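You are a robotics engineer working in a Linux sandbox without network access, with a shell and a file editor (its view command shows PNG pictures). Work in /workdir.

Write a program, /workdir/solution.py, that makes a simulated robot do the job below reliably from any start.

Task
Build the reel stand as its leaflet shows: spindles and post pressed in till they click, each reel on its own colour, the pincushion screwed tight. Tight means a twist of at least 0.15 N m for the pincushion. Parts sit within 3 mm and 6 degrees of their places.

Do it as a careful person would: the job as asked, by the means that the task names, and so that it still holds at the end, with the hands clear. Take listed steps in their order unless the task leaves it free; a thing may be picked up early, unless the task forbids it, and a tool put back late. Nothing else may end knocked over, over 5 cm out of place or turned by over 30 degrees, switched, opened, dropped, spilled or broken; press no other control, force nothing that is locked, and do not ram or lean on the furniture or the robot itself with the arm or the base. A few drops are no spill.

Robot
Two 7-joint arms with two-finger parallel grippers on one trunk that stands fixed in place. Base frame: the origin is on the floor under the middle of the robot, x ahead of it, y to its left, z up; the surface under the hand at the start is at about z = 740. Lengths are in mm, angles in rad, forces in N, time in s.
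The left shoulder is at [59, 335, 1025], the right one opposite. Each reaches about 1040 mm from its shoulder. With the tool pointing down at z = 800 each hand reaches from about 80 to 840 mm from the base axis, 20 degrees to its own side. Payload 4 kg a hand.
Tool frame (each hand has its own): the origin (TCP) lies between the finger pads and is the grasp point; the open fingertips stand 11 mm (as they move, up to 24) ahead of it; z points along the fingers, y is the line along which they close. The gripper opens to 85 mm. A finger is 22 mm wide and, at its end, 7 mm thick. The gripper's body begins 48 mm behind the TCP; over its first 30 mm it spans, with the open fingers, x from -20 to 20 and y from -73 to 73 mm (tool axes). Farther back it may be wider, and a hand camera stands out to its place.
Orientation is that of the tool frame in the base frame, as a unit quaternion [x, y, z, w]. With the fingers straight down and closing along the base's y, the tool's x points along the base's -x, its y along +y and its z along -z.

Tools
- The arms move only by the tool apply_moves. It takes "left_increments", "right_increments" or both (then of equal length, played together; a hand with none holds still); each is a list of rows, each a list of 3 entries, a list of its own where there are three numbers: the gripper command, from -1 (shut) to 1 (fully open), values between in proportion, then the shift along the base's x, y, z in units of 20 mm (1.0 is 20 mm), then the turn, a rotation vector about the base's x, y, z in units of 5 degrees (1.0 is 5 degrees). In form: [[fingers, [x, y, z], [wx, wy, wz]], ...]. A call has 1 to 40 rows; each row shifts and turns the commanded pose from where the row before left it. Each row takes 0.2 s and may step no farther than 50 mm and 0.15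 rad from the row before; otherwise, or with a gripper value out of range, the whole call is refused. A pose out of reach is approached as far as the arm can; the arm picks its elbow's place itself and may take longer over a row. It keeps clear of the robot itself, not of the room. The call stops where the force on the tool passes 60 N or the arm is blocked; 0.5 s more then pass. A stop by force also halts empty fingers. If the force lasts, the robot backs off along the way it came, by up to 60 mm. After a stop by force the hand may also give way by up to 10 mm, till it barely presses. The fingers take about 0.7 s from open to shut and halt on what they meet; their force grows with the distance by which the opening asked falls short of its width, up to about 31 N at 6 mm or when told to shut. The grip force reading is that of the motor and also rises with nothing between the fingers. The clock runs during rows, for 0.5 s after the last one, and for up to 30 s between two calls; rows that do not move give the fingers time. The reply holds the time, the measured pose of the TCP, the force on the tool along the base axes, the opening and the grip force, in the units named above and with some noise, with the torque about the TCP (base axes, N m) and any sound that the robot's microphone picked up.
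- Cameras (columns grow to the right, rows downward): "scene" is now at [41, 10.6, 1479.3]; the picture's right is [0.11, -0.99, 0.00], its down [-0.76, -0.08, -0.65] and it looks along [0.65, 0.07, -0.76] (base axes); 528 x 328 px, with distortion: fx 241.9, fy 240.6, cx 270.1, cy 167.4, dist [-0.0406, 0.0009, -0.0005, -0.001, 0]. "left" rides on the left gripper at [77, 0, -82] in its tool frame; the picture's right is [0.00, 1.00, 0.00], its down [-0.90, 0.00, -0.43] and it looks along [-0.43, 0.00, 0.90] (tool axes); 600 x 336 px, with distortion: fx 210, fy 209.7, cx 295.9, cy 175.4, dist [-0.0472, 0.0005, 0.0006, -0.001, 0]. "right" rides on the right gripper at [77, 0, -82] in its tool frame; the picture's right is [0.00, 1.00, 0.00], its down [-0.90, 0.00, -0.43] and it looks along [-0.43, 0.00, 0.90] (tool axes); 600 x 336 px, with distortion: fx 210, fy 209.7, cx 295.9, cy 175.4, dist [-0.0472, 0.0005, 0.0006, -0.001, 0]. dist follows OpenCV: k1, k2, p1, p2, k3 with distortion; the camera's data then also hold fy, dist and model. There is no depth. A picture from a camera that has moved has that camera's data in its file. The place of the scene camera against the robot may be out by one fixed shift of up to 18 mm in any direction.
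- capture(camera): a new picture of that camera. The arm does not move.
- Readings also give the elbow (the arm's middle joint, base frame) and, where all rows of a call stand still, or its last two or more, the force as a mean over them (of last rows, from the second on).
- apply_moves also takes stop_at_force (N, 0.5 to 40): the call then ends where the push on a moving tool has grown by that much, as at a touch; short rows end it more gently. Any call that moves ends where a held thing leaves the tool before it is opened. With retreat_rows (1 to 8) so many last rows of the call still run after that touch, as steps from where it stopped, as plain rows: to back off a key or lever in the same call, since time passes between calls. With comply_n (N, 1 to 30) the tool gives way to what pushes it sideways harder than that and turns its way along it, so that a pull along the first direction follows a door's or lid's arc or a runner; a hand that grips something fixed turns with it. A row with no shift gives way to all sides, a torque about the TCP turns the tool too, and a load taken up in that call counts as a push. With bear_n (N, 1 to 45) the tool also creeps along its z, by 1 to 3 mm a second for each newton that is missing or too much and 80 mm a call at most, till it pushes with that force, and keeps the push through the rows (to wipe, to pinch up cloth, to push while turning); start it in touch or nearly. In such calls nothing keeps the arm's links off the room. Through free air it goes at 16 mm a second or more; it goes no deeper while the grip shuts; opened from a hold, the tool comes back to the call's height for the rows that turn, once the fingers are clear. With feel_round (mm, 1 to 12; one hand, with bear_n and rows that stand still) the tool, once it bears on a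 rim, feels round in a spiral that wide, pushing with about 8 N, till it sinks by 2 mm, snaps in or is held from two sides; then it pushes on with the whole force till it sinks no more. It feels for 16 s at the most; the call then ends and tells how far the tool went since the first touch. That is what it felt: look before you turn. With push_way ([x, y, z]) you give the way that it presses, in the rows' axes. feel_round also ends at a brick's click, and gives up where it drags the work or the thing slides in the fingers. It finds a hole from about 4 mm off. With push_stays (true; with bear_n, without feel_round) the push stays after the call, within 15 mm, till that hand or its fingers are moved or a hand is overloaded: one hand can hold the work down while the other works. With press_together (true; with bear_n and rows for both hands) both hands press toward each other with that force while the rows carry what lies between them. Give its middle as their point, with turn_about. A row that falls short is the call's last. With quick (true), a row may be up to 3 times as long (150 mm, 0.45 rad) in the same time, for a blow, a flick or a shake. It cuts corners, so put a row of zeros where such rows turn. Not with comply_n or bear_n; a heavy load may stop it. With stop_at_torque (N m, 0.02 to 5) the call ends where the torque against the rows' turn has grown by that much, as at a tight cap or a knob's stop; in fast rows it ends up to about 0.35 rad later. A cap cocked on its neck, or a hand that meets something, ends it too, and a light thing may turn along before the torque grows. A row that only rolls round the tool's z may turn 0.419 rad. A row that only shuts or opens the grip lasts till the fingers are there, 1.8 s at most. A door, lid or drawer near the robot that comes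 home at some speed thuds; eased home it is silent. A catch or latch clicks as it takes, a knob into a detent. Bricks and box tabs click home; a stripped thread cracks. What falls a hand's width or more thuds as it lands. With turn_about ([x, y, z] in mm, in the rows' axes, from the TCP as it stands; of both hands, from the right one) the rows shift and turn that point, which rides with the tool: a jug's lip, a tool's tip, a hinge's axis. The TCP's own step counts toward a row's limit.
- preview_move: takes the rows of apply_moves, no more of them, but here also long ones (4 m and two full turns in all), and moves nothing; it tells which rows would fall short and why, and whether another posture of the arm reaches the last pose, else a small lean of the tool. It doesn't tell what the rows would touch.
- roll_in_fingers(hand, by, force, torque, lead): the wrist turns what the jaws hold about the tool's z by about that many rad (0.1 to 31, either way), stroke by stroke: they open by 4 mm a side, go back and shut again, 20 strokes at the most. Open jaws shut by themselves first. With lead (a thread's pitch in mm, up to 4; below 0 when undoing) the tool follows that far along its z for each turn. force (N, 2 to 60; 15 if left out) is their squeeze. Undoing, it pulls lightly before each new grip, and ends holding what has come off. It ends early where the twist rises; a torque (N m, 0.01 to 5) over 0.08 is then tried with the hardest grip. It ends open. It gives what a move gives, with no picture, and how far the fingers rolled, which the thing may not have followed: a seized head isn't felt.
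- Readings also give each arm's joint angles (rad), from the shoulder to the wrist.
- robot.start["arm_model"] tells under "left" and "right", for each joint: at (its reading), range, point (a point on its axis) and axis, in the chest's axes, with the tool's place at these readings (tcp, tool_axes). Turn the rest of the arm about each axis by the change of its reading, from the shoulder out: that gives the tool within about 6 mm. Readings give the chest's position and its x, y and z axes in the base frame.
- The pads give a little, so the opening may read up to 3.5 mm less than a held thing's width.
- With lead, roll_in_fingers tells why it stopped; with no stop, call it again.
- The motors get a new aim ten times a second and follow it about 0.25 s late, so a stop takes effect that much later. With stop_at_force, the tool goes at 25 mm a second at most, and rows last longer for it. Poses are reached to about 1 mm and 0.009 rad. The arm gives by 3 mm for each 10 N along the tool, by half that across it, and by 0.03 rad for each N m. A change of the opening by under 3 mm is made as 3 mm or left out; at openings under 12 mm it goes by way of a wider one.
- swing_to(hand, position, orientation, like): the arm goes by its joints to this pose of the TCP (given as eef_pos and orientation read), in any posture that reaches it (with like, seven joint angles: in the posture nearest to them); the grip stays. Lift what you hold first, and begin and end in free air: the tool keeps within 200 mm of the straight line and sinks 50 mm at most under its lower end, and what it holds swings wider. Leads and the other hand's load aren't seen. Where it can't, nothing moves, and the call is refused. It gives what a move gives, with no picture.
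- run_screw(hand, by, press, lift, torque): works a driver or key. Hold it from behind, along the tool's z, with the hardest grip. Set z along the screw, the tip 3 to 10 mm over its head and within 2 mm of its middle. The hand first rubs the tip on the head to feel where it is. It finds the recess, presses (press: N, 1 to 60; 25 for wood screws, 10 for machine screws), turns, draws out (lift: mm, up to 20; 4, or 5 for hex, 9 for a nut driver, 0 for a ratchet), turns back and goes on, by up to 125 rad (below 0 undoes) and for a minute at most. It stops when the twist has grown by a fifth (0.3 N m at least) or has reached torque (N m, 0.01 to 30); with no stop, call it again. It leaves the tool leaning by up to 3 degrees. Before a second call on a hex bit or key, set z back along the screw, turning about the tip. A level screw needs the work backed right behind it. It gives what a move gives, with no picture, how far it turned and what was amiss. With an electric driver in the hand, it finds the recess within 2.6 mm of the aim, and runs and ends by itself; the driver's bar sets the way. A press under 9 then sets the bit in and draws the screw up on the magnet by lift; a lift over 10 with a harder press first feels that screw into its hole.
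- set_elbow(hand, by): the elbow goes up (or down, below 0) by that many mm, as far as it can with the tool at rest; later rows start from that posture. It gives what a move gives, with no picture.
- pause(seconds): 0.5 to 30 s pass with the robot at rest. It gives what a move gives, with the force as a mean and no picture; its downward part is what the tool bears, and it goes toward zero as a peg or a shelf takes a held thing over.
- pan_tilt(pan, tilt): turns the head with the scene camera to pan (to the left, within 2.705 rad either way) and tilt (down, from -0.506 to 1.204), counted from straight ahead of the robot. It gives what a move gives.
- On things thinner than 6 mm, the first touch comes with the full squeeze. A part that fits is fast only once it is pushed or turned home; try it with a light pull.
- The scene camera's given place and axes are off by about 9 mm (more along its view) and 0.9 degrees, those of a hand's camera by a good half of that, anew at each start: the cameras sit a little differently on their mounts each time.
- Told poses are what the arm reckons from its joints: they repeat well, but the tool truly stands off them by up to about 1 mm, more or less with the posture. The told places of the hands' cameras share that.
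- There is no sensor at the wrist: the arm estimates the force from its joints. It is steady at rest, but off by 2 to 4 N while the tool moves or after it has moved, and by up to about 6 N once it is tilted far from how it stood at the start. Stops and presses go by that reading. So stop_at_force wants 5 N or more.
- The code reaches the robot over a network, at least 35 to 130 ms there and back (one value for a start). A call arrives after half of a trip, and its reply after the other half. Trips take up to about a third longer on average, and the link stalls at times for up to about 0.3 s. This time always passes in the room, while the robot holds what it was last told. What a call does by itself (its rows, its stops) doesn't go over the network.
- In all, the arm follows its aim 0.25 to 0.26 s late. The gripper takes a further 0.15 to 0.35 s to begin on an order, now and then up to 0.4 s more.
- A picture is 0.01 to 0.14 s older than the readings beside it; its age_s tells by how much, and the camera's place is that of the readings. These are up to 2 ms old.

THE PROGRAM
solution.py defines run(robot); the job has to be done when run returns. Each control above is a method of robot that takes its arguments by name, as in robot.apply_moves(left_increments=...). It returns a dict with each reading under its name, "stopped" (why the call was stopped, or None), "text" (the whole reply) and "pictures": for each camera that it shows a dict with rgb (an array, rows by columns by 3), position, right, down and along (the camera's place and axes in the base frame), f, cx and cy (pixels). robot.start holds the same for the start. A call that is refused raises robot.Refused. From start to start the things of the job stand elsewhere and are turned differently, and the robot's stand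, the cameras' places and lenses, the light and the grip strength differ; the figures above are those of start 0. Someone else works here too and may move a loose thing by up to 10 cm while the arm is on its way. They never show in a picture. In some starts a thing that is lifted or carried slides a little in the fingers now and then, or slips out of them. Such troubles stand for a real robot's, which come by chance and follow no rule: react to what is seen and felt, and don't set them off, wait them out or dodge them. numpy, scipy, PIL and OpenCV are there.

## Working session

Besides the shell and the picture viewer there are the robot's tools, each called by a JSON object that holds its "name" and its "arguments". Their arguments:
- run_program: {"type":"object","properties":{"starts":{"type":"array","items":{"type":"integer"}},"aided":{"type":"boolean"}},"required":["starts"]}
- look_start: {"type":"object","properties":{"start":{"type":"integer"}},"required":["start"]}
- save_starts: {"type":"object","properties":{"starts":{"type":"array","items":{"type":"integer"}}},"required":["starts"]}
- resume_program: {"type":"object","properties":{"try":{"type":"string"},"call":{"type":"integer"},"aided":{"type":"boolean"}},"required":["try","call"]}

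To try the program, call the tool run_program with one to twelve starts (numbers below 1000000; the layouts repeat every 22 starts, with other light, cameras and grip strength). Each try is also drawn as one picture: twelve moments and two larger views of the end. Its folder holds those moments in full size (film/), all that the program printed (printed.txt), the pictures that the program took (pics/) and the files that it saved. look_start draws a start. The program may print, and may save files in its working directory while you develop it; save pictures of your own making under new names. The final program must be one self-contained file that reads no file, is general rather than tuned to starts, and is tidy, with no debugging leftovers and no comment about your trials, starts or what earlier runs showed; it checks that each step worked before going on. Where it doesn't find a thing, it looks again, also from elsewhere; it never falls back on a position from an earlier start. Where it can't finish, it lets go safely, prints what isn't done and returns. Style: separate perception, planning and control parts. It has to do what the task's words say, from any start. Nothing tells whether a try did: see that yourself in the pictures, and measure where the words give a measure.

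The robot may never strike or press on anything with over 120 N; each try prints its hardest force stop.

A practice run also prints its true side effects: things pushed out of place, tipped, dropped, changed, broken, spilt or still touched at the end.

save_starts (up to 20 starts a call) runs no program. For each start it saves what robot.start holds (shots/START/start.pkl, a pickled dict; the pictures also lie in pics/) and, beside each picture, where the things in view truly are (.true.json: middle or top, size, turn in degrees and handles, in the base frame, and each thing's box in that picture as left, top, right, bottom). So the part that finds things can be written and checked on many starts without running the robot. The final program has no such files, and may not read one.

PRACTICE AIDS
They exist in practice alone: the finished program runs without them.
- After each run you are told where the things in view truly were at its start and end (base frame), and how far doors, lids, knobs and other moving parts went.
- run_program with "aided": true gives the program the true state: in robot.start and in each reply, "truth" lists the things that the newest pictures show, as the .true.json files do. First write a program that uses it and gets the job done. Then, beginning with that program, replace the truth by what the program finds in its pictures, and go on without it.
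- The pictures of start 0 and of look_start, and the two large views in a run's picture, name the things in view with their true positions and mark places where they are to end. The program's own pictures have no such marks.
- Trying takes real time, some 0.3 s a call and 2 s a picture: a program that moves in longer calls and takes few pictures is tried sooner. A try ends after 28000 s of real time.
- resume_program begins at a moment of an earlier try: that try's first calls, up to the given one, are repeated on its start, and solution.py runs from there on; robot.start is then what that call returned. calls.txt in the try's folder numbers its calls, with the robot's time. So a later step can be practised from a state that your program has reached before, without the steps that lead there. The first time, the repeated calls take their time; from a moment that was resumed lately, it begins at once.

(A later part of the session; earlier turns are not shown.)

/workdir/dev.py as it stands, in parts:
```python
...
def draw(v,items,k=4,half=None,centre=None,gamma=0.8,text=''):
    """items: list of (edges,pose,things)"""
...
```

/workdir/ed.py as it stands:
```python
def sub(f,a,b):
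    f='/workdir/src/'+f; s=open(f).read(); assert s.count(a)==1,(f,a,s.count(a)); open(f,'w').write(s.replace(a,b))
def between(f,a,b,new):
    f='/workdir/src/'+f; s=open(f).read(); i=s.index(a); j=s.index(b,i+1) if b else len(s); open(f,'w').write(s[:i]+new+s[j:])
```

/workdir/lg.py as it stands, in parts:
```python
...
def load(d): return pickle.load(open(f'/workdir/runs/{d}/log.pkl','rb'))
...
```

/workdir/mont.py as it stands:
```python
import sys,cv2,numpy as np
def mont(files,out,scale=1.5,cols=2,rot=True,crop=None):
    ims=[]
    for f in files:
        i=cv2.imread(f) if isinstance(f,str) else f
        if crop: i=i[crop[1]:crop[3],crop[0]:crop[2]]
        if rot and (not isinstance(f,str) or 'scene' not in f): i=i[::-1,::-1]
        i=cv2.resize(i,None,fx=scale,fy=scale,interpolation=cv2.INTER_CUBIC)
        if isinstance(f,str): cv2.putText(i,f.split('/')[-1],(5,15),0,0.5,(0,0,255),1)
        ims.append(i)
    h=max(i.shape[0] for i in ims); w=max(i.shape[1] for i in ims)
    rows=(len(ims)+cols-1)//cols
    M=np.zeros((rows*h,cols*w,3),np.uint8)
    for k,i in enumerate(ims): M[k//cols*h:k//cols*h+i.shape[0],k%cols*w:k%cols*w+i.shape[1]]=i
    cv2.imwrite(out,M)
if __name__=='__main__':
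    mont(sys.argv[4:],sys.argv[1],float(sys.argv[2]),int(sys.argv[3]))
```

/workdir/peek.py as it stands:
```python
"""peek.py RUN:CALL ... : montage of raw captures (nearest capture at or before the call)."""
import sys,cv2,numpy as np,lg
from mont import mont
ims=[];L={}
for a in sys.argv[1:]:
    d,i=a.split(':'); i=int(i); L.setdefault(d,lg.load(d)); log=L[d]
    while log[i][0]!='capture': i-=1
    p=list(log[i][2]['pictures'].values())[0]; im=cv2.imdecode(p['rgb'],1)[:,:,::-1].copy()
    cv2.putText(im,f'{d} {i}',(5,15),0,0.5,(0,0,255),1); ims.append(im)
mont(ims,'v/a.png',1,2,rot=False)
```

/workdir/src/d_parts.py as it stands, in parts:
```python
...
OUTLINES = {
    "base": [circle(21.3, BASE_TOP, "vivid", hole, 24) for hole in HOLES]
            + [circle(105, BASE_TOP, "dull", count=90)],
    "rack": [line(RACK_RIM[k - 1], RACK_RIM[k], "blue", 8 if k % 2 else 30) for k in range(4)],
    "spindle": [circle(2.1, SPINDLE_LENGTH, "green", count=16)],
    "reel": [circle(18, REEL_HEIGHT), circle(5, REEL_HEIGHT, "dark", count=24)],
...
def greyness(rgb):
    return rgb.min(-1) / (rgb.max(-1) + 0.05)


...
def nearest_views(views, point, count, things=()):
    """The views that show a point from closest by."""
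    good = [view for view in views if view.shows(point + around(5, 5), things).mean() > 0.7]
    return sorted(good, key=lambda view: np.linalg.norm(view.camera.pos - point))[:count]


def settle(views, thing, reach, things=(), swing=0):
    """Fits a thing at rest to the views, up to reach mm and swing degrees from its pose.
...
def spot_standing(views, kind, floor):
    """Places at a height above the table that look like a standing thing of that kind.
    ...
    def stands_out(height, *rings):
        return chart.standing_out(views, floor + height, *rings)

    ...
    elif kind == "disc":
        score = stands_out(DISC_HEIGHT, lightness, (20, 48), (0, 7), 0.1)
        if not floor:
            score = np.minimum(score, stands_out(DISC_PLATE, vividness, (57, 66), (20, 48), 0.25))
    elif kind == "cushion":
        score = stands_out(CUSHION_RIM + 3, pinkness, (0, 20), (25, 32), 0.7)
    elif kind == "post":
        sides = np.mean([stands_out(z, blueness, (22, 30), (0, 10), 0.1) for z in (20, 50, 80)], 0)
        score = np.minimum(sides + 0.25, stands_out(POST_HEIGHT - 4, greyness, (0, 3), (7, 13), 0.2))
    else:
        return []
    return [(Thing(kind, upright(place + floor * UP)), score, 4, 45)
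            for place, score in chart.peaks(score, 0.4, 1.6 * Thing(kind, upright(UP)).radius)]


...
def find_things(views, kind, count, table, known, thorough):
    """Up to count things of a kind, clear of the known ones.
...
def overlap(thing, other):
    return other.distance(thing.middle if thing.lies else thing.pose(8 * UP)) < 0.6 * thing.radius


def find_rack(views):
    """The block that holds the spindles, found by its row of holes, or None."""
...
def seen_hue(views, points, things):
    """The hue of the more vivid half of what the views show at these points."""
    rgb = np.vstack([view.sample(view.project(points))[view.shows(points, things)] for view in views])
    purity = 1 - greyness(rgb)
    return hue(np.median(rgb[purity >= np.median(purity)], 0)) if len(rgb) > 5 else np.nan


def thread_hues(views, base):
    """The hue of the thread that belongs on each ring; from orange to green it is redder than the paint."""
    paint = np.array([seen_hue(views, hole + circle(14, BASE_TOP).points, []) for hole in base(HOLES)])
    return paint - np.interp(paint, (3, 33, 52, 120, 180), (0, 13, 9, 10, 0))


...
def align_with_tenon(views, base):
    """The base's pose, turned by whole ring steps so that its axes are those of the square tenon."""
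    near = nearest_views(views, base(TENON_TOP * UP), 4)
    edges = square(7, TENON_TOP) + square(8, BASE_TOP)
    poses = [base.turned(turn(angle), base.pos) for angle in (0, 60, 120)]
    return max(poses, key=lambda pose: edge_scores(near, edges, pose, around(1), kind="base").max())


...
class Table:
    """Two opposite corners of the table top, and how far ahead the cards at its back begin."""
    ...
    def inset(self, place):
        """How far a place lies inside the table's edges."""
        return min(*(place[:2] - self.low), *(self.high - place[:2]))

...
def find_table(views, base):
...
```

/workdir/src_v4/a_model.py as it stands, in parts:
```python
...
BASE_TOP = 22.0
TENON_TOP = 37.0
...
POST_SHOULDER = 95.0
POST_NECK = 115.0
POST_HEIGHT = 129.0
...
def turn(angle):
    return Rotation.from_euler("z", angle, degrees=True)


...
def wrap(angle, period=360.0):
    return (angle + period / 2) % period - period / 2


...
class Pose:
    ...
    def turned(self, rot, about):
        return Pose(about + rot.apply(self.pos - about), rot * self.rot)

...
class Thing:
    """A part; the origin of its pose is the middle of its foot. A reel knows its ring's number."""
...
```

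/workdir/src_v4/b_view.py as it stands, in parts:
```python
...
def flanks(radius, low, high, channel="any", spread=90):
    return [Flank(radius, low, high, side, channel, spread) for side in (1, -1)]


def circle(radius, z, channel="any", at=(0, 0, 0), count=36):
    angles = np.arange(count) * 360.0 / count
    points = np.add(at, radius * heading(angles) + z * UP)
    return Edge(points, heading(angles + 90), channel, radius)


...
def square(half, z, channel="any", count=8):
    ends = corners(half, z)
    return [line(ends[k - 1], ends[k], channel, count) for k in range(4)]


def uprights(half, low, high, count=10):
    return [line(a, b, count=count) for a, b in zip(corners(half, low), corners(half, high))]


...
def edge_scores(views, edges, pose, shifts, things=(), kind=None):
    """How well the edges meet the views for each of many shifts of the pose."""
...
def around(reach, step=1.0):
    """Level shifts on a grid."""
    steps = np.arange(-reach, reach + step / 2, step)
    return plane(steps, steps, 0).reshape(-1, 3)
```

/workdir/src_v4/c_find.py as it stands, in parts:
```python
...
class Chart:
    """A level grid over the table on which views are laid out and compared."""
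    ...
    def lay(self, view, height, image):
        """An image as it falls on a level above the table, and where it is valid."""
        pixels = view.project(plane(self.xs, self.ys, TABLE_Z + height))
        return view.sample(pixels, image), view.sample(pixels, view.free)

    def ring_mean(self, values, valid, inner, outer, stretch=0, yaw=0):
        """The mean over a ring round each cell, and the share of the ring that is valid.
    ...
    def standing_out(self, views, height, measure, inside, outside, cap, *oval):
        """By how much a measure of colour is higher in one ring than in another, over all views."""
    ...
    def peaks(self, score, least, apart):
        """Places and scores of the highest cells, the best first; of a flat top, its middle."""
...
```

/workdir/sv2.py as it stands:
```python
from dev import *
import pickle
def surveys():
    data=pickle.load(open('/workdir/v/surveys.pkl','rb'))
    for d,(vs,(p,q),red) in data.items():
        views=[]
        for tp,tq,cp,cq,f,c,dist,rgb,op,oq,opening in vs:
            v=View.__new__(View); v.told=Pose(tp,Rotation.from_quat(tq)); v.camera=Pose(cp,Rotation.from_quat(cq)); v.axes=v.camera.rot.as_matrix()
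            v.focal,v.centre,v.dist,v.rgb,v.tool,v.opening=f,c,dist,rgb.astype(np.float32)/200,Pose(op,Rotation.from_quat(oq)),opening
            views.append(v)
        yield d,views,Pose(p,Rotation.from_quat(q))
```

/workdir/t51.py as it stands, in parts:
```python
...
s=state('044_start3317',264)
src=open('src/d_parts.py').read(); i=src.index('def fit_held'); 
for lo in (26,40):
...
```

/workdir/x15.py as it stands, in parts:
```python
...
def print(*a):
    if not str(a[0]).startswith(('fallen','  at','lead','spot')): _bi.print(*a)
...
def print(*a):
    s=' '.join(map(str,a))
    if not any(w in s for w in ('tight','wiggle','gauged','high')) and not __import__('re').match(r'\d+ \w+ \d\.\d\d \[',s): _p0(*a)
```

```bash
cd /workdir; python - <<'E'
from ed import *
sub('d_parts.py','''    edges = square(7, TENON_TOP) + square(8, BASE_TOP)
    poses = [base.turned(turn(angle), base.pos) for angle in (0, 60, 120)]
    return max(poses, key=lambda pose: edge_scores(near, edges, pose, around(1), kind="base").max())
''','''    edges = square(7, TENON_TOP, "light") + square(8.3, BASE_TOP, "dark")

    def score(pose):
        return sum(edge_scores([view], edges, pose, around(1.5, 0.5), kind="base").max() for view in near)

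    return max((base.turned(turn(angle), base.pos) for angle in (0, 60, 120)), key=score)
''')
E
cat src/c_find.py | sed -n 1,149p; cat > t65.py <<'E'
from sv2 import *
import sys
part=int(sys.argv[1])
out={}
for n,(d,views,base) in enumerate(surveys()):
    if n%2!=part: continue
    B=Thing('base',base); table=find_table(views,base); hues=thread_hues(views,base)
    rack=find_rack(views); things=[B]+([rack] if rack else [])
    line_=[]
    for kind,count in (('disc',1),('cushion',1),('reel',6),('bobbin',4),('post',1)):
        DBG=[]
        found=find_things(views,kind,count,table,things,False)
        c=[(t,s,m,table.inset(t.middle)) for t,s,m in DBG]
        w=lambda e:e[1]*e[2]*(1 if e[3]+25>17 else .5)
        good=[e for e in c if e[0] in found]; bad=[e for e in c if e[0] not in found and not any(overlap(e[0],o) for o in found)]
        g=min(good,key=w) if good else None; b=max(bad,key=w) if bad else None
        f=lambda e:'-' if e is None else f'{e[1]:.2f}*{e[2]:.2f}@{e[3]:.0f}'
        line_.append(f'{kind[:2]}{len(found)-count or ""} {f(g)} {f(b)}')
        things+=found
    reels=[t for t in things if t.kind=='reel']
    thread = np.vstack([circle(16.5, z).points for z in (14, 20, 26, 32)])
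    own = np.array([seen_hue(views, reel.pose(thread), things) for reel in reels])
    apart=np.sort(abs(wrap(own[:,None]-hues)),1)
    print(d[4:],'|'.join(line_),f'|hue {apart[:,0].max():.0f} {(apart[:,1]-apart[:,0]).min():.0f}',flush=True)
E
python t65.py 0 > o1.txt 2>&1 & python t65.py 1 > o2.txt 2>&1; wait; cat o1.txt o2.txt | sed 's/start//'
```

```text
# ======================================================================================
# Perception: the base and the cameras' mounts
# ======================================================================================

RING = [circle(21.3, BASE_TOP, "vivid", count=32)]


class Chart:
    """A level grid over the table on which views are laid out and compared."""

    def __init__(self, step):
        self.step = step
        self.xs, self.ys = np.arange(440, 900, step), np.arange(-640, 640, step)

    def lay(self, view, height, image):
        """An image as it falls on a level above the table, and where it is valid."""
        pixels = view.project(plane(self.xs, self.ys, TABLE_Z + height))
        return view.sample(pixels, image), view.sample(pixels, view.free)

    def ring_mean(self, values, valid, inner, outer, stretch=0, yaw=0):
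        """The mean over a ring round each cell, and the share of the ring that is valid.

        The ring may be stretched to an oval, both ways along yaw.
        """
        offsets = around(np.ceil((outer + stretch) / self.step)) * self.step
        along, across, _ = abs(turn(-yaw).apply(offsets)).T
        radius = np.hypot(np.maximum(along - stretch, 0), across).reshape(round(len(offsets) ** 0.5), -1)
        kernel = ((radius >= inner) & (radius <= outer)).astype(np.float32)
        share, total = (cv2.filter2D(a, -1, kernel / kernel.sum(), borderType=cv2.BORDER_CONSTANT)
                        for a in (valid, values * valid))
        return total / np.maximum(share, 0.05), share

    def standing_out(self, views, height, measure, inside, outside, cap, *oval):
        """By how much a measure of colour is higher in one ring than in another, over all views."""
        total = weight = 0
        for view in views:
            laid = self.lay(view, height, measure(view.rgb))
            (first, share), (second, rest) = (self.ring_mean(*laid, *r, *oval) for r in (inside, outside))
            away = np.hypot(self.xs[:, None] - view.camera.pos[0], self.ys - view.camera.pos[1])
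            trust = (share > 0.75) * (rest > 0.4) / (1 + (away / 250) ** 4)
            total, weight = total + trust * np.clip(first - second, -cap, cap) / cap, weight + trust
        return total / (weight + 0.05)

    def peaks(self, score, least, apart):
        """Places and scores of the highest cells, the best first; of a flat top, its middle."""
        score, found, cells = score.copy(), [], plane(self.xs, self.ys, TABLE_Z)
        while (top := score.max()) > least and len(found) < 24:
            away = np.linalg.norm(cells - cells[score == top][0], axis=-1)
            flat = (away < min(apart, 20)) & (score >= 0.95 * top)
            found.append((cells[flat].mean(0), float(top)))
            score[away < apart] = -np.inf
        return found

    def best_of(self, scores, least, apart):
        """The same over several layers of scores, each peak with the key of the layer that gives it."""
        for place, top in self.peaks(reduce(np.maximum, scores.values()), least, apart):
            cell = abs(self.xs - place[0]).argmin(), abs(self.ys - place[1]).argmin()
            yield place, top, max(scores, key=lambda key: scores[key][cell])

    def gather(self, layers, offsets):
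        """For each cell, the mean of what several layers of scores hold, each at its offset from there."""
        steps = (offsets[:, :2] / self.step).round().astype(int)
        return np.mean([np.roll(layer, -step, (0, 1)) for layer, step in zip(layers, steps)], 0)

    def pattern(self, score, points, yaws, least):
        """The pose at which a set of points collects the highest mean score, or None."""
        pose = None
        for yaw in yaws:
            mean = self.gather([score] * len(points), turn(yaw).apply(points))
            for place, least in self.peaks(mean, least, np.inf):
                pose = upright(place, yaw)
        return pose


def vividness(rgb):
    return np.ptp(rgb, axis=-1)


def spot_base(views):
    """A rough pose of the base by its six vivid rings, or None."""
    chart = Chart(3.0)
    rings = chart.standing_out(views, BASE_TOP, vividness, (8, 18), (24, 29), 0.2)
    return chart.pattern(rings, HOLES, range(0, 60, 3), 0.42)


def ring_pixels(view, base):
    """The middles of the rings that the view shows whole, by their number."""
    found = {}
    for k, place in enumerate(base(HOLES)):
        if view.shows(place + RING[0].points).mean() > 0.8:
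            pose, met = fit([view], RING, upright(place), play((9, 9, 9)), 12)
            if met > 0.75:
                found[k] = view.project(pose(BASE_TOP * UP))
    return found


def finger_edges():
    """The outlines of the open fingers' pads and grey strips, in the tool frame."""
    lines = [((11, 43.75, 6), (11, 43.75, -25), "light", 12),
             ((11, 49, -25), (11, 49, -2), "light", 10),
             ((11, 49, 8), (11, 43.75, 8), "blue", 5),
             ((9, 42.35, 10.1), (-7, 42.35, 10.1), "dark", 8),
             ((-10.55, 42.35, 4), (-10.55, 42.35, -22), "dark", 10)]
    mirror = np.array([1, -1, 1])
    return [line(a, b, channel, count) for a, b, channel, count in lines] \
        + [line(b * mirror, a * mirror, channel, count) for a, b, channel, count in lines]


def finger_pixels(views):
    """Where the open pads lie in the picture, as pairs of a tool point and its pixel."""
    view = copy(views[0])
    view.rgb = np.median([each.rgb for each in views], 0)
    view.free = np.ones_like(view.free)
    shifts = view.tool.rot.apply(around(6, 0.5)[:, [2, 0, 1]])
    start = view.tool.shifted(shifts[edge_scores([view], finger_edges(), view.tool, shifts).argmax()])
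    pose, met = fit([view], finger_edges(), start, play((3, 3, 3), (0, 0, 0.3), view.tool.rot), 2.5)
    pads = np.array([[5.0, 44, -8], [5.0, -44, -8]])
    return list(zip(pads, view.project(pose(pads)))) if met > 0.7 else []


def calibrate(views, base):
    """Sets the mount of a camera's views by the base's rings and by its own fingers.

    Gives the mount, the base's pose and the remaining error in pixels.
    """
    rings = [(view, ring_pixels(view, base)) for view in views]
    rings = [(view, found) for view, found in rings if len(found) >= 3]
    if len(rings) < 3:
        return np.zeros(6), base, np.inf

    def misses(x, fingers):
        for view in views:
            view.set_mount(x[:6])
        middles = upright(x[6:9], x[9])(HOLES + BASE_TOP * UP)
        slack = x[10:].reshape(-1, 3)
        seen = [view.project(middles[k] + off) - pixel
                for (view, found), off in zip(rings, slack) for k, pixel in found.items()]
        seen += [views[0].project(views[0].tool(point)) - pixel for point, pixel in fingers]
        return np.r_[np.ravel(seen) / 0.15, x[:3] / 6, x[3:6] / 0.015, slack.ravel() / 0.7,
                     (x[8] - TABLE_Z) / 3]

    x = np.r_[np.zeros(6), base.pos, base.yaw, np.zeros(3 * len(rings))]
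    x = least_squares(misses, x, x_scale="jac", args=([],)).x
    x = least_squares(misses, x, x_scale="jac", loss="soft_l1", f_scale=3,
                      args=(finger_pixels(views),)).x
    error = 0.15 * np.median(abs(misses(x, [])[:2 * sum(len(found) for _, found in rings)]))
    return x[:6], upright(x[6:9], x[9]), error


3 di - -|cu - -|re - -|bo - -|po - - |hue 8 15
6 di - -|cu - -|re - -|bo - -|po - - |hue 9 16
33 di - -|cu - -|re - -|bo - -|po - - |hue 7 16
37 di - -|cu - -|re - -|bo - -|po - - |hue 9 16
41 di - -|cu - -|re - -|bo - -|po - - |hue 15 16
1054 di - -|cu - -|re - -|bo - -|po - - |hue 10 15
246 di - -|cu - -|re - -|bo - -|po - - |hue 9 14
448 di - -|cu - -|re - -|bo - -|po - - |hue 7 17
751 di - -|cu - -|re - -|bo - -|po - - |hue 12 14
953 di - -|cu - -|re - -|bo - -|po - - |hue 8 15
2201 di - -|cu - -|re - -|bo - -|po - - |hue 11 16
2203 di - -|cu - -|re - -|bo - -|po - - |hue 9 15
2205 di - -|cu - -|re - -|bo - -|po - - |hue 6 17
2207 di - -|cu - -|re - -|bo - -|po - - |hue 8 16
2209 di - -|cu - -|re - -|bo - -|po - - |hue 10 15
2211 di - -|cu - -|re - -|bo - -|po - - |hue 6 17
3317 di - -|cu - -|re - -|bo - -|po - - |hue 16 13
4401 di - -|cu - -|re - -|bo - -|po - - |hue 12 16
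24 di - -|cu - -|re - -|bo - -|po - - |hue 8 15
27 di - -|cu - -|re - -|bo - -|po - - |hue 7 16
31 di - -|cu - -|re - -|bo - -|po - - |hue 7 17
5501 di - -|cu - -|re - -|bo - -|po - - |hue 10 17
5503 di - -|cu - -|re - -|bo - -|po - - |hue 8 16
5512 di - -|cu - -|re - -|bo - -|po - - |hue 7 16
5514 di - -|cu - -|re - -|bo - -|po - - |hue 7 13
5516 di - -|cu - -|re - -|bo - -|po - - |hue 9 13
5518 di - -|cu - -|re - -|bo - -|po - - |hue 11 16
5520 di - -|cu - -|re - -|bo - -|po - - |hue 9 12
5 di - -|cu - -|re - -|bo - -|po - - |hue 10 15
8 di - -|cu - -|re - -|bo - -|po - - |hue 5 17
35 di - -|cu - -|re - -|bo - -|po - - |hue 9 15
39 di - -|cu - -|re - -|bo - -|po - - |hue 17 16
43 di - -|cu - -|re - -|bo - -|po - - |hue 10 12
1256 di - -|cu - -|re - -|bo - -|po - - |hue 7 14
347 di - -|cu - -|re - -|bo - -|po - - |hue 17 17
650 di - -|cu - -|re - -|bo - -|po - - |hue 9 15
852 di - -|cu - -|re - -|bo - -|po - - |hue 10 13
2200 di - -|cu - -|re - -|bo - -|po - - |hue 10 14
2202 di - -|cu - -|re - -|bo - -|po - - |hue 11 14
2204 di - -|cu - -|re - -|bo - -|po - - |hue 9 11
2206 di - -|cu - -|re - -|bo - -|po - - |hue 7 11
2208 di - -|cu - -|re - -|bo - -|po - - |hue 6 14
2210 di - -|cu - -|re - -|bo - -|po - - |hue 8 17
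3317 di - -|cu - -|re - -|bo - -|po - - |hue 14 14
4400 di - -|cu - -|re - -|bo - -|po - - |hue 9 17
23 di - -|cu - -|re - -|bo - -|po - - |hue 7 16
26 di - -|cu - -|re - -|bo - -|po - - |hue 9 13
29 di - -|cu - -|re - -|bo - -|po - - |hue 7 16
5500 di - -|cu - -|re - -|bo - -|po - - |hue 8 15
5502 di - -|cu - -|re - -|bo - -|po - - |hue 8 15
5509 di - -|cu - -|re - -|bo - -|po - - |hue 8 16
5513 di - -|cu - -|re - -|bo - -|po - - |hue 7 16
5515 di - -|cu - -|re - -|bo - -|po - - |hue 5 16
5517 di - -|cu - -|re - -|bo - -|po - - |hue 20 17
5519 di - -|cu - -|re - -|bo - -|po - - |hue 6 16
5521 di - -|cu - -|re - -|bo - -|po - - |hue 8 14
```

```bash
cd /workdir; sed -i 's/^        DBG=\[\]/        import dev; DBG=dev.DBG=[]/; s/|hue {apart.*}'"'"',flush/'"'"',flush/' t65.py; tail -2 t65.py; python t65.py 0 > o1.txt 2>&1 & python t65.py 1 > o2.txt 2>&1; wait; cat o1.txt o2.txt | sed 's/start//; s/0\././g'
```

```text
    apart=np.sort(abs(wrap(own[:,None]-hues)),1)
    print(d[4:],'|'.join(line_),f'',flush=True)
3 di .80*.95@86 -|cu .81*1.00@90 -|re .99*.83@26 .58*.38@-6|bo .76*.99@128 -|po .93*.72@182 .50*.27@30 
6 di .83*.81@91 -|cu .84*1.00@84 -|re .97*.72@41 .68*.35@56|bo .99*.80@91 -|po .99*.54@166 .62*.25@106 
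33 di .81*.93@115 -|cu .90*1.00@76 -|re .87*.79@26 .81*.22@-3|bo .99*.78@70 -|po .99*.73@131 .52*.43@-5 
37 di .78*.95@159 .45*.20@-23|cu .75*.81@38 -|re .98*.76@3 .57*.31@-2|bo .98*.94@45 -|po .86*.70@57 .47*.29@21 
41 di .61*.90@49 -|cu .80*.81@39 -|re .98*.84@83 .81*.40@-1|bo .99*.79@150 -|po .71*.74@35 .51*.48@35 
1054 di .70*.92@116 -|cu .72*.96@46 -|re .98*.64@47 .55*.23@-10|bo .90*.96@34 -|po .99*.70@121 .48*.29@6 
246 di .80*.86@163 -|cu .78*.99@41 -|re .99*.79@154 .60*.42@24|bo .92*.98@17 -|po .81*.60@98 .65*.24@21 
448 di .79*.87@93 -|cu .79*1.00@110 -|re .99*.82@10 .74*.34@-4|bo .99*.86@144 -|po .85*.65@76 .64*.27@21 
751 di .73*.93@86 -|cu .84*1.00@78 -|re .98*.65@19 .72*.37@-12|bo .69*.87@126 -|po .95*.71@169 .56*.24@47 
953 di .75*.86@88 -|cu .79*.99@163 -|re .99*.85@108 .62*.39@2|bo .98*.94@66 -|po .76*.73@73 .53*.36@23 
2201 di .74*.76@100 -|cu .82*.86@121 -|re .99*.91@143 .50*.10@-14|bo .95*.69@55 -|po .63*.66@91 .57*.29@14 
2203 di .73*.90@86 -|cu .81*1.00@72 -|re .98*.84@21 .56*.41@-16|bo .77*1.00@128 -|po .95*.71@164 .55*.39@12 
2205 di .81*.93@142 -|cu .85*1.00@111 -|re .98*.82@27 .72*.45@-4|bo .98*.94@126 -|po .88*.78@106 .45*.27@31 
2207 di .81*.95@91 -|cu .82*1.00@162 -|re .99*.96@122 .82*.32@-2|bo .99*.91@48 -|po .82*.73@73 .61*.36@16 
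2209 di .71*.91@79 -|cu .80*1.00@129 -|re .98*.75@3 .71*.33@-4|bo .81*.98@-1 -|po .85*.73@42 .64*.29@19 
2211 di .75*.88@116 -|cu .86*1.00@76 -|re .97*.79@25 .71*.38@-18|bo .96*.83@70 -|po .99*.66@131 .65*.32@46 
3317 di .62*.86@49 .42*.24@-23|cu .81*1.00@138 -|re .98*.75@12 .56*.27@2|bo .92*.83@167 -|po .90*.62@172 .53*.45@-4 
4401 di .85*.85@100 -|cu .86*.99@121 -|re .98*.80@39 .73*.36@-8|bo .99*.85@141 -|po .77*.60@91 .60*.24@28 
24 di .71*.95@74 -|cu .84*1.00@128 -|re .98*.68@69 .65*.31@-2|bo .81*.65@67 -|po .71*.67@76 .45*.37@19 
27 di .79*.94@145 -|cu .83*1.00@110 -|re .98*.86@24 .86*.42@-2|bo .97*.94@82 -|po .87*.78@106 .50*.33@28 
31 di .79*.93@78 -|cu .82*.99@127 -|re .98*.76@4 .88*.27@-4|bo .54*.94@-2 -|po .74*.73@40 .40*.41@4 
5501 di .80*.86@100 .40*.17@-13|cu .86*1.00@121 -|re .99*.83@38 .54*.34@-8|bo .94*.90@141 -|po .61*.72@91 .49*.37@29 
5503 di .85*.92@86 -|cu .85*1.00@71 -|re .98*.82@18 .84*.36@-3|bo .79*.99@127 -|po .95*.70@163 .65*.31@16 
5512 di .85*.87@164 -|cu .78*1.00@43 -|re .99*.83@43 .52*.35@8|bo .84*.96@68 -|po .84*.71@81 .45*.45@8 
5514 di .76*.90@116 .44*.15@-23|cu .76*1.00@61 -|re .98*.88@62 .57*.41@-3|bo .97*.78@78 -|po .99*.55@128 .59*.21@34 
5516 di .77*.96@142 -|cu .70*.96@94 -|re .99*.83@37 .78*.35@-5|bo .98*.95@41 -|po .92*.70@100 .58*.34@24 
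5518 di .78*.79@137 -|cu .76*1.00@118 -|re .99*.88@109 .62*.39@-16|bo .86*.98@61 -|po .62*.71@126 .59*.26@67 
5520 di .77*.91@115 -|cu .75*.95@45 -|re .98*.69@27 .81*.28@-3|bo .98*.92@49 -|po .99*.72@120 .53*.32@6 
5 di .71*.83@142 -|cu .85*1.00@111 -|re .99*.83@82 .79*.34@-2|bo .98*.92@83 -|po .70*.67@106 .73*.31@19 
8 di .80*.80@93 -|cu .84*.89@104 -|re .98*.74@11 .72*.31@-3|bo .95*.82@138 -|po .82*.73@70 .47*.31@26 
35 di .76*.91@89 -|cu .83*1.00@117 -|re .99*.82@190 .76*.28@1|bo .99*.83@174 -|po .68*.59@99 .49*.34@27 
39 di .65*.91@49 -|cu .82*1.00@138 -|re .98*.72@17 .65*.30@-7|bo .92*.95@168 -|po .92*.70@173 .54*.45@-8 
43 di .72*.92@135 -|cu .83*1.00@90 -|re .98*.78@25 .69*.45@-3|bo .92*.95@21 -|po .71*.66@66 .53*.47@10 
1256 di .69*.92@74 -|cu .82*1.00@126 -|re .99*.89@82 .58*.37@-21|bo .84*.75@67 -|po .65*.76@75 .50*.37@11 
347 di .63*.89@49 .42*.14@-16|cu .80*1.00@138 -|re .97*.74@13 .74*.27@-7|bo .92*.87@169 -|po .91*.67@172 .46*.44@-1 
650 di .80*.96@164 -|cu .76*1.00@41 -|re .98*.82@18 .54*.54@-4|bo .88*1.00@62 -|po .86*.69@75 .53*.37@24 
852 di .73*.95@142 -|cu .67*.95@94 -|re .98*.83@49 .61*.37@-7|bo .87*.93@61 -|po .94*.71@100 .43*.35@19 
2200 di .71*.93@151 -|cu .83*1.00@92 -|re .98*.91@22 .81*.28@-3|bo .69*.94@70 -|po .95*.75@79 .58*.29@39 
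2202 di .74*.91@74 -|cu .87*1.00@129 -|re .99*.72@67 .55*.56@-3|bo .83*.66@51 -|po .72*.61@60 .63*.61@-19 
2204 di .73*.93@163 -|cu .76*.88@43 -|re .99*.80@37 .63*.49@-6|bo .93*.83@18 -|po .77*.65@99 .65*.36@12 
2206 di .85*.95@91 -|cu .91*1.00@81 -|re .99*.82@122 -|bo .83*.85@100 -|po .99*.65@166 .70*.30@106 
2208 di .72*.93@96 -|cu .79*1.00@113 -|re .99*.81@13 .64*.29@-6|bo .99*.87@147 -|po .83*.64@78 .65*.34@13 
2210 di .79*.91@104 -|cu .80*.99@73 -|re .99*.79@93 .58*.35@-2|bo .99*.86@159 -|po .79*.51@71 .46*.36@24 
3317 di .61*.56@50 .41*.22@-21|cu .80*.95@138 -|re .98*.73@12 .59*.28@1|bo .91*.72@168 -|po .89*.59@172 .57*.43@-2 
4400 di .79*.91@148 -|cu .85*1.00@92 -|re .97*.78@36 .75*.40@-5|bo .77*.79@115 -|po .94*.60@124 .43*.46@-8 
23 di .79*.94@100 -|cu .88*1.00@120 -|re .99*.95@39 .85*.37@2|bo .99*.80@141 -|po .69*.65@90 .50*.34@35 
26 di .77*.93@163 -|cu .77*1.00@41 -|re .99*.83@36 .63*.34@-0|bo .87*.90@17 -|po .78*.68@99 .66*.34@12 
29 di .89*.86@91 -|cu .84*.87@162 -|re .98*.83@48 .77*.31@8|bo .99*.88@49 -|po .85*.49@73 .64*.29@39 
5500 di .74*.93@149 -|cu .94*1.00@92 -|re .97*.81@33 .83*.39@-3|bo .76*.96@114 -|po .96*.73@122 .48*.39@33 
5502 di .75*.84@74 -|cu .85*1.00@129 -|re .99*.74@69 .70*.52@-3|bo .81*.76@67 -|po .66*.54@75 .50*.24@71 
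5509 di .77*.94@79 -|cu .80*1.00@126 -|re .98*.68@7 .92*.29@-4|bo .69*.91@-1 -|po .86*.80@39 .62*.37@13 
5513 di .87*.91@89 -|cu .84*1.00@84 -|re .99*.93@64 .64*.34@7|bo .99*.95@160 -|po .65*.70@66 .60*.27@24 
5515 di .76*.71@158 -|cu .76*.74@36 -|re .98*.70@2 .52*.18@-0|bo .98*.84@69 -|po .71*.47@43 .69*.22@49 
5517 di .71*.86@52 .46*.17@-13|cu .83*.96@120 -|re .98*.82@18 .82*.42@0|bo .93*.92@168 -|po .89*.69@175 .50*.43@-2 
5519 di .71*.89@51 -|cu .78*.96@40 -|re .99*.84@54 .83*.36@6|bo .98*.96@37 -|po .47*.46@-17 .75*.23@33 
5521 di .79*.92@135 -|cu .80*1.00@91 -|re .99*.82@31 .58*.49@-4|bo .92*.97@22 -|po .79*.70@87 .69*.30@58 
```

```bash
cd /workdir; cat > t66.py <<'E'
from sv2 import *
import dev
ims=[]
for d,views,base in surveys():
    if d[-4:] not in ('5519','5515','rt29','2210'): continue
    B=Thing('base',base); table=find_table(views,base)
    rack=find_rack(views); things=[B]+([rack] if rack else [])
    for kind,count in (('disc',1),('cushion',1),('reel',6),('bobbin',4)): things+=find_things(views,kind,count,table,things,False)
    DBG=dev.DBG=[]
    found=find_things(views,'post',1,table,things,False)
    print(d,[(p.pose.pos[:2].round().tolist(),round(s,2)) for p,s,_,_ in spot_standing(views,'post',0)][:5])
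    for t,s,m in DBG[:4]: print('   ',t.pose.pos,round(t.pose.yaw),round(s,2),round(m,2))
    t=DBG[0][0]
    near=nearest_views(views,t.top,3,things)
    for reach in (4,8,12):
        p,m=settle(near,t,reach,things,45); print('  reach',reach,p.pos,round(p.yaw),round(m,2))
    for v in near: ims.append(draw(v,[(OUTLINES['post'],t.pose,things+[t])],k=3,half=55,text=d[-4:]))
mont(ims,'v/a.png',1,4,rot=False)
E
python t66.py
```

```text
042_start2210 [([797.0, -168.0], 0.79), ([594.0, 389.0], 0.65), ([576.0, 313.0], 0.57), ([879.0, -499.0], 0.56), ([560.0, 183.0], 0.56)]
    [ 798.2 -168.5  740. ] 2 0.79 0.51
    [599.6 384.2 740. ] -44 0.65 0.21
    [571.4 309.  740. ] -45 0.57 0.27
    [556.1 178.3 740. ] -12 0.56 0.16
  reach 4 [ 798.2 -169.4  740. ] 1 0.52
  reach 8 [ 798.1 -168.8  740. ] 3 0.52
  reach 12 [ 798.1 -168.4  740. ] 3 0.53
048_start29 [([825.0, -206.0], 0.85), ([562.0, 371.0], 0.64), ([558.0, 337.0], 0.64), ([561.0, -388.0], 0.62), ([577.0, 412.0], 0.6)]
    [ 826.1 -204.9  740. ] -9 0.85 0.49
    [553.9 341.7 740. ] -23 0.64 0.29
    [ 558.2 -393.3  740. ] 30 0.62 0.13
    [572.6 409.6 740. ] -38 0.6 0.15
  reach 4 [ 826.1 -204.9  740. ] -9 0.49
  reach 8 [ 826.1 -205.   740. ] -9 0.5
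  reach 12 [ 826.1 -204.9  740. ] -9 0.49
058_start5515 [([822.0, -200.0], 0.71), ([562.0, 357.0], 0.69), ([823.0, -336.0], 0.67), ([558.0, 323.0], 0.63), ([557.0, -397.0], 0.6)]
    [ 819.5 -197.3  740. ] -5 0.71 0.47
    [567.3 354.6 740. ] 4 0.69 0.22
    [ 819.6 -339.7  740. ] -39 0.67 0.16
    [ 552.8 -400.4  740. ] 27 0.6 0.23
  reach 4 [ 819.6 -197.3  740. ] -5 0.48
  reach 8 [ 819.5 -197.3  740. ] -5 0.47
  reach 12 [ 819.5 -197.2  740. ] -4 0.47
058_start5519 [([828.0, -271.0], 0.75), ([559.0, 325.0], 0.71), ([585.0, 274.0], 0.63), ([570.0, 242.0], 0.59), ([557.0, -387.0], 0.58)]
    [ 832.7 -275.5  740. ] -7 0.75 0.23
    [880.4 341.8 740. ] -2 0.55 0.23
    [ 826.1 -403.   740. ] -36 0.55 0.18
    [791.2  85.4 740. ] -19 0.54 0.1
  reach 4 [ 828.2 -279.9  740. ] 14 0.26
  reach 8 [ 824.3 -284.1  740. ] -45 0.24
  reach 12 [ 820.9 -286.8  740. ] 17 0.32
```

View /workdir/v/a.png

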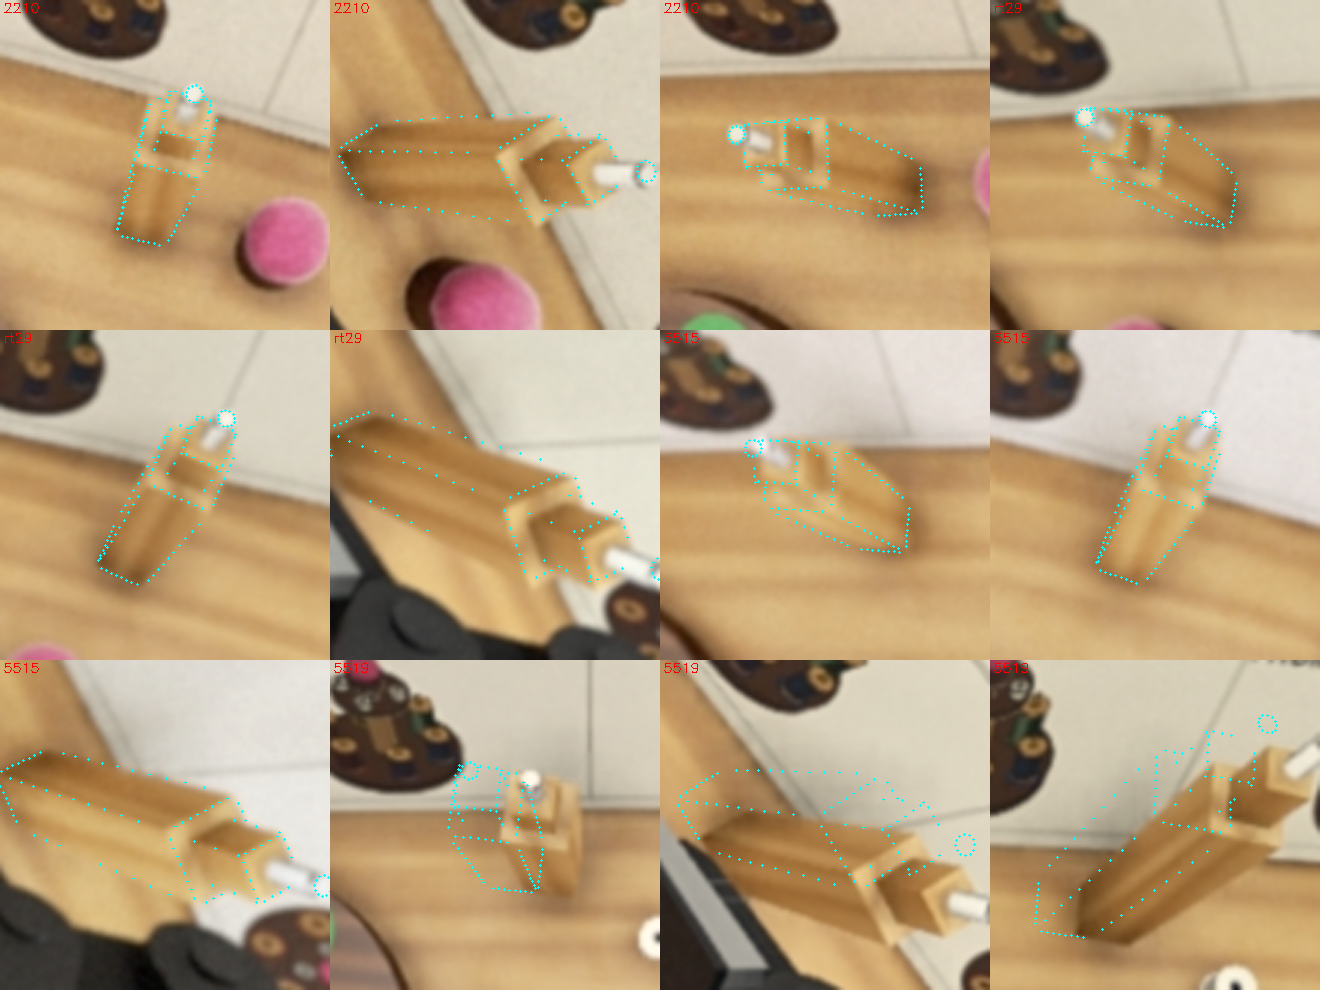

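```bash
cd /workdir; cat > t67.py <<'E'
from sv2 import *
import dev,sys
part=int(sys.argv[1]); out={}
for n,(d,views,base) in enumerate(surveys()):
    if n%2!=part: continue
    B=Thing('base',base); table=find_table(views,base)
    rack=find_rack(views); things=[B]+([rack] if rack else [])
    for kind,count in (('disc',1),('cushion',1),('reel',6),('bobbin',4)): things+=find_things(views,kind,count,table,things,False)
    p=find_things(views,'post',1,table,things,False)[0].pose.pos
    if d.endswith('5519'): p=np.array([828,-295.,740])
    chart=Chart(2.0); so=lambda h,*r:chart.standing_out(views,h,*r)
    L={}
    for z in (20,50,80): L['s%d'%z]=so(z, blueness, (22, 30), (0, 10), 0.1)
    L['tip']=so(POST_HEIGHT - 4, greyness, (0, 3), (7, 13), 0.2)
    L['tip120']=so(120, greyness, (0, 3), (7, 13), 0.2)
    # absolute
    def mean(h,measure,ring):
        total=weight=0
        for v in views:
            first,share=chart.ring_mean(*chart.lay(v,h,measure(v.rgb)),*ring)
            away=np.hypot(chart.xs[:, None]-v.camera.pos[0],chart.ys-v.camera.pos[1]); trust=(share>0.75)/(1+(away/250)**4)
            total,weight=total+trust*first,weight+trust
        return total/(weight+0.05)
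    grey=lambda rgb:np.clip((greyness(rgb)-0.5)/0.2,0,1)
    woody=lambda rgb:np.clip((0.62-greyness(rgb))/0.12,0,1)*np.clip((rgb[...,0]-0.25)/0.1,0,1)
    L['g125']=mean(125,grey,(0,2.5)); L['w90']=mean(85,woody,(0,8)); L['w40']=mean(40,woody,(0,10))
    out[d]=({k:v.astype(np.float16) for k,v in L.items()},p,(table.low,table.high,table.back),[(t.kind,t.pose.pos,t.pose.rot.as_quat()) for t in things])
pickle.dump(out,open(f'v/post{part}.pkl','wb'))
E
python t67.py 0 & python t67.py 1; wait
cat > t68.py <<'E'
from sv2 import *
D={**pickle.load(open('v/post0.pkl','rb')),**pickle.load(open('v/post1.pkl','rb'))}
chart=Chart(2.0)
sides=lambda L:(L['s20']+L['s50']+L['s80'])/3
F={'old':lambda L:np.minimum(sides(L)+0.25,L['tip']),
 'old12':lambda L:np.minimum(sides(L)+0.25,L['tip']),
 'tip120':lambda L:np.minimum(sides(L)+0.25,L['tip120']),
 'abs':lambda L:np.minimum(np.minimum(sides(L)+0.25,L['g125']),L['w90']),
 'mean':lambda L:(sides(L)+L['g125']+L['w90']+L['tip'])/4*(L['g125']>0.5),
 'prod':lambda L:np.clip(sides(L)+0.25,0,1)*L['g125']*L['w90']*L['w40'],
 'prod2':lambda L:np.clip(sides(L)+0.25,0,1)*L['g125']*L['w90']*L['w40']*(0.75+0.25*L['tip']),
}
for k,f in F.items():
    rows=[]
    for d,(L,p,tb,_) in D.items():
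        table=Table(*tb); sc=f({a:b.astype(np.float32) for a,b in L.items()})
        pk=[(q,s) for q,s in chart.peaks(sc,0.4,12 if k=='old12' else 32) if table.inset(q)>-25]
        e=[np.linalg.norm(q[:2]-p[:2]) for q,s in pk]; i=int(np.argmin(e)) if e else None
        rows.append((e[i],i,pk[i][1],len(pk)) if e else (999,0,0,0))
    r=np.array(rows)
    print(k,'err',np.sort(r[:,0])[-5:],'rank',np.sort(r[:,1])[-5:],'score',np.sort(r[:,2])[:4],'n',r[:,3].mean())
E
python t68.py
```

```text
old err [ 3.2  3.5  3.5  3.7 24. ] rank [0. 0. 0. 1. 1.] score [0.6 0.6 0.6 0.6] n 21.0
old12 err [3.  3.2 3.5 3.5 3.7] rank [0. 0. 1. 1. 1.] score [0.6 0.6 0.6 0.6] n 22.035714285714285
tip120 err [2.2 2.2 2.3 3.2 3.8] rank [0. 0. 0. 0. 1.] score [0.7 0.7 0.8 0.8] n 21.142857142857142
abs err [ 6.7  7.3  8.   8.7 14.2] rank [1. 2. 2. 2. 8.] score [0.7 0.8 0.8 0.8] n 24.0
mean err [2.2 2.4 2.7 3.4 3.6] rank [0. 0. 0. 1. 2.] score [0.8 0.8 0.8 0.8] n 23.857142857142858
prod err [4.2 5.5 6.4 7.6 8.9] rank [0. 0. 1. 1. 1.] score [0.6 0.7 0.7 0.7] n 13.767857142857142
prod2 err [2.1 2.2 2.2 3.7 7.2] rank [0. 0. 0. 0. 1.] score [0.6 0.6 0.7 0.7] n 5.285714285714286
```

```bash
cd /workdir; python - <<'E'
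from ed import *
sub('d_parts.py','stands_out(POST_HEIGHT - 4, greyness','stands_out(POST_HEIGHT - 9, greyness')
E
cat > t69.py <<'E'
from sv2 import *
import dev,sys
D={**pickle.load(open('v/post0.pkl','rb')),**pickle.load(open('v/post1.pkl','rb'))}
V={'old':OUTLINES['post'],
 'nofoot':square(14, POST_SHOULDER) + square(8, POST_NECK - 1.5, count=5) + uprights(14, 0, POST_SHOULDER) + uprights(8, POST_SHOULDER, POST_NECK, 3)+ [circle(3, POST_HEIGHT, count=12)],
 'pin':OUTLINES['post'][:-1]+[circle(3,POST_HEIGHT,'blue',count=12)]+flanks(3.5,POST_NECK,POST_HEIGHT,'blue'),
 'pin2':square(14, POST_SHOULDER) + square(8, POST_NECK - 1.5, count=5) + uprights(14, 0, POST_SHOULDER,6) + uprights(8, POST_SHOULDER, POST_NECK, 3)+[circle(3,POST_HEIGHT,'blue',count=12)]+flanks(3.5,POST_NECK,POST_HEIGHT,'blue'),
}
part=int(sys.argv[1]); out={}
for n,(d,views,base) in enumerate(surveys()):
    if n%2!=part: continue
    L,p,tb,th=D[d]; table=Table(*tb); things=[Thing(k,Pose(a,Rotation.from_quat(q))) for k,a,q in th]
    c=[(t,s) for t,s,_,_ in spot_standing(views,'post',0) if table.inset(t.middle)>-25 and not any(overlap(t,o) for o in things)][:7]
    for k,E in V.items():
        OUTLINES['post']=E
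        r=[(np.linalg.norm(t.pose.pos[:2]-p[:2])<8,s,settle(nearest_views(views,t.top,3,things),t,4,things,45)[1]) for t,s in c]
        out[k,d]=(max(m for ok,s,m in r if ok),max([m for ok,s,m in r if not ok] or [0]))
pickle.dump(out,open(f'v/pm{part}.pkl','wb'))
E
python t69.py 0 & python t69.py 1; wait; python - <<'E'
import pickle,numpy as np
np.set_printoptions(precision=2)
D={**pickle.load(open('/workdir/v/pm0.pkl','rb')),**pickle.load(open('/workdir/v/pm1.pkl','rb'))}
for k in ('old','nofoot','pin','pin2'):
    r=np.array([v for (a,d),v in D.items() if a==k]); print(k,np.sort(r[:,0])[:6],np.median(r,0),np.sort(r[:,1])[-6:])
E
```

```text
old [0.48 0.5  0.52 0.54 0.54 0.55] [0.69 0.33] [0.44 0.46 0.48 0.57 0.59 0.61]
nofoot [0.5  0.51 0.51 0.53 0.54 0.56] [0.71 0.33] [0.46 0.49 0.5  0.59 0.6  0.65]
pin [0.45 0.48 0.51 0.54 0.54 0.55] [0.68 0.31] [0.39 0.4  0.53 0.54 0.55 0.55]
pin2 [0.48 0.52 0.53 0.54 0.55 0.55] [0.69 0.34] [0.46 0.5  0.52 0.52 0.55 0.56]
```

```bash
cd /workdir; cat runs/058_start5520/printed.txt; python lg.py 058_start5520 345 500 'STOP|thud|grip|release|confirm|rise' | cut -c1-175 | head -50; python peek.py 058_start5520:372 058_start5520:376 058_start5520:384 058_start5520:420 058_start5520:440 058_start5520:480
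```

```text
221 doubt reel [-2.6  0.9  0. ] 0.44
223 doubt reel [-3.7  3.3  0. ] 0.52
227 doubt reel [-4.3 -0.   0. ] 0.56
Looking again: the reel isn't on its seat
253 inspect reel [614. 249. 758.] 0.86
253 right reel [614. 249. 758.] left 2.2 lean -24 36 to [568. 130. 740.] 0
271 set down reel (0, 0) 0.2
350 doubt post [3.5 4.4 0. ] 0.1
352 doubt post [-1.7 -2.1  0. ] 0.37
355 doubt post [-0.6 -0.5  0. ] 0.25
Looking again: the post isn't on its seat
379 inspect post [753.  81. 775.] 0.77
379 right post [753.  81. 775.] left 28.4 lean -28 28 to [628. 310. 740.] 0
Looking again: the fingers met something beside the post
423 inspect post [752.  82. 776.] 0.82
423 right post [752.  82. 776.] left 28.3 lean -28 28 to [628. 310. 740.] 0
453 set down post (0, 0) -2.2
Looking again: the post has left the fingers
493 inspect post [638. 279. 754.] 0.79
493 right post [638. 279. 754.] left 0.1 lean -18 28 to [628. 310. 740.] 0
Looking again: the post has left the fingers
Looking again: no post stands in sight
Stopped: the post couldn't be fitted. Not done: 1 x post, 1 x disc, 4 x bobbin, 1 x cushion
345 t537 r 3  p744.5,-89.7,928.2 y3 F0.5,-0.5,2.9 w28.1   _build>put>insert>start_on_seat>aim>travel>rise>move>_dropping
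348 t543 r 1  p717.2,61.0,930.0 y3 F-2.2,-0.8,2.1 w45.7   _build>put>release>set_opening>_dropping
349 t544 r 2  p717.3,60.8,951.0 y3 F-0.5,-0.5,1.9 w45.7   _build>put>rise>move>_dropping
384 capture left _build>stand_up>right>seize>confirm>look
386 t619 l 10 [6.0] p755.3,64.1,794.8 y94 F0.6,-1.1,-1.3 w40.3 STOP  _build>stand_up>right>seize>feel_to>_dropping
387 t621 l 2 [6.0] p754.5,64.4,795.1 y95 F0.3,-1.3,0.1 w40.3 STOP  _build>stand_up>right>seize>feel_to>_dropping
396 t635 l 5  p756.5,64.7,940.2 y95 F1.5,1.1,-0.3 w40.3   _build>look_again>sweep_views>rise>move>_dropping
428 capture left _build>stand_up>right>seize>confirm>look
430 t712 l 10 [6.0] p755.4,65.0,794.8 y96 F1.1,-0.3,0.0 w40.0 STOP  _build>stand_up>right>seize>feel_to>_dropping
431 t713 l 2 [6.0] p754.8,65.3,795.1 y95 F0.1,-1.0,-0.8 w40.0 STOP  _build>stand_up>right>seize>feel_to>_dropping
443 t729 l 1  p753.4,66.4,789.7 y96 F2.7,-3.1,5.1 w28.1   _build>stand_up>right>seize>grip>set_opening>_dropping
444 t730 l 3  p752.9,68.7,810.9 y96 F1.3,0.3,-2.8 w28.1   _build>stand_up>right>rise>move>_dropping
445 t731 l 1  p753.9,66.4,816.0 y96 F2.1,0.3,-2.5 w28.1   _build>stand_up>right>rise>move>_dropping
446 t732 l 2  p753.7,66.3,865.1 y96 F2.0,0.0,-2.0 w28.1   _build>stand_up>right>set_down>travel>travel>rise>move>_dropping
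453 t755 l 1  p615.6,316.0,788.6 y-23 F0.9,0.2,0.7 w40.0   _build>stand_up>right>set_down>release>set_opening>_dropping
454 t757 l 6  p615.1,315.5,848.3 y-23 F0.3,1.3,-1.2 w40.0   _build>stand_up>right>set_down>rise>move>_dropping
455 t758 l 2  p614.9,315.8,906.7 y-23 F0.4,-1.1,-2.5 w46.1   _build>take>seize>travel>travel>rise>move>_dropping
460 capture left _build>take>seize>confirm>look
462 capture left _build>take>seize>confirm>look
463 t771 l 1  p626.3,311.2,822.0 y-24 F2.9,0.6,0.2 w28.1   _build>take>seize>grip>set_opening>_dropping
464 t772 l 3  p626.2,310.7,848.0 y-24 F1.0,-1.3,-1.5 w28.1   _build>take>rise>move>_dropping
465 t774 l 3  p626.3,311.3,929.0 y-23 F1.1,1.4,-1.4 w28.1   _build>put>insert>start_on_seat>aim>travel>rise>move>_dropping
466 t775 l 7  p690.7,131.3,928.6 y-2 F-0.3,0.3,-0.7 w0.0 STOP thud _build>put>insert>start_on_seat>aim>travel>move>_dropping
467 t777 l 1  p690.8,131.6,929.0 y-2 F-0.3,0.7,-0.8 w46.4   _build>let_go>release>set_opening>_dropping
468 t777 l 1  p690.7,131.6,939.5 y-2 F1.2,0.3,-2.3 w46.4   _build>look_again>sweep_views>rise>move>_dropping
498 capture left _build>stand_up>right>seize>confirm>look
```

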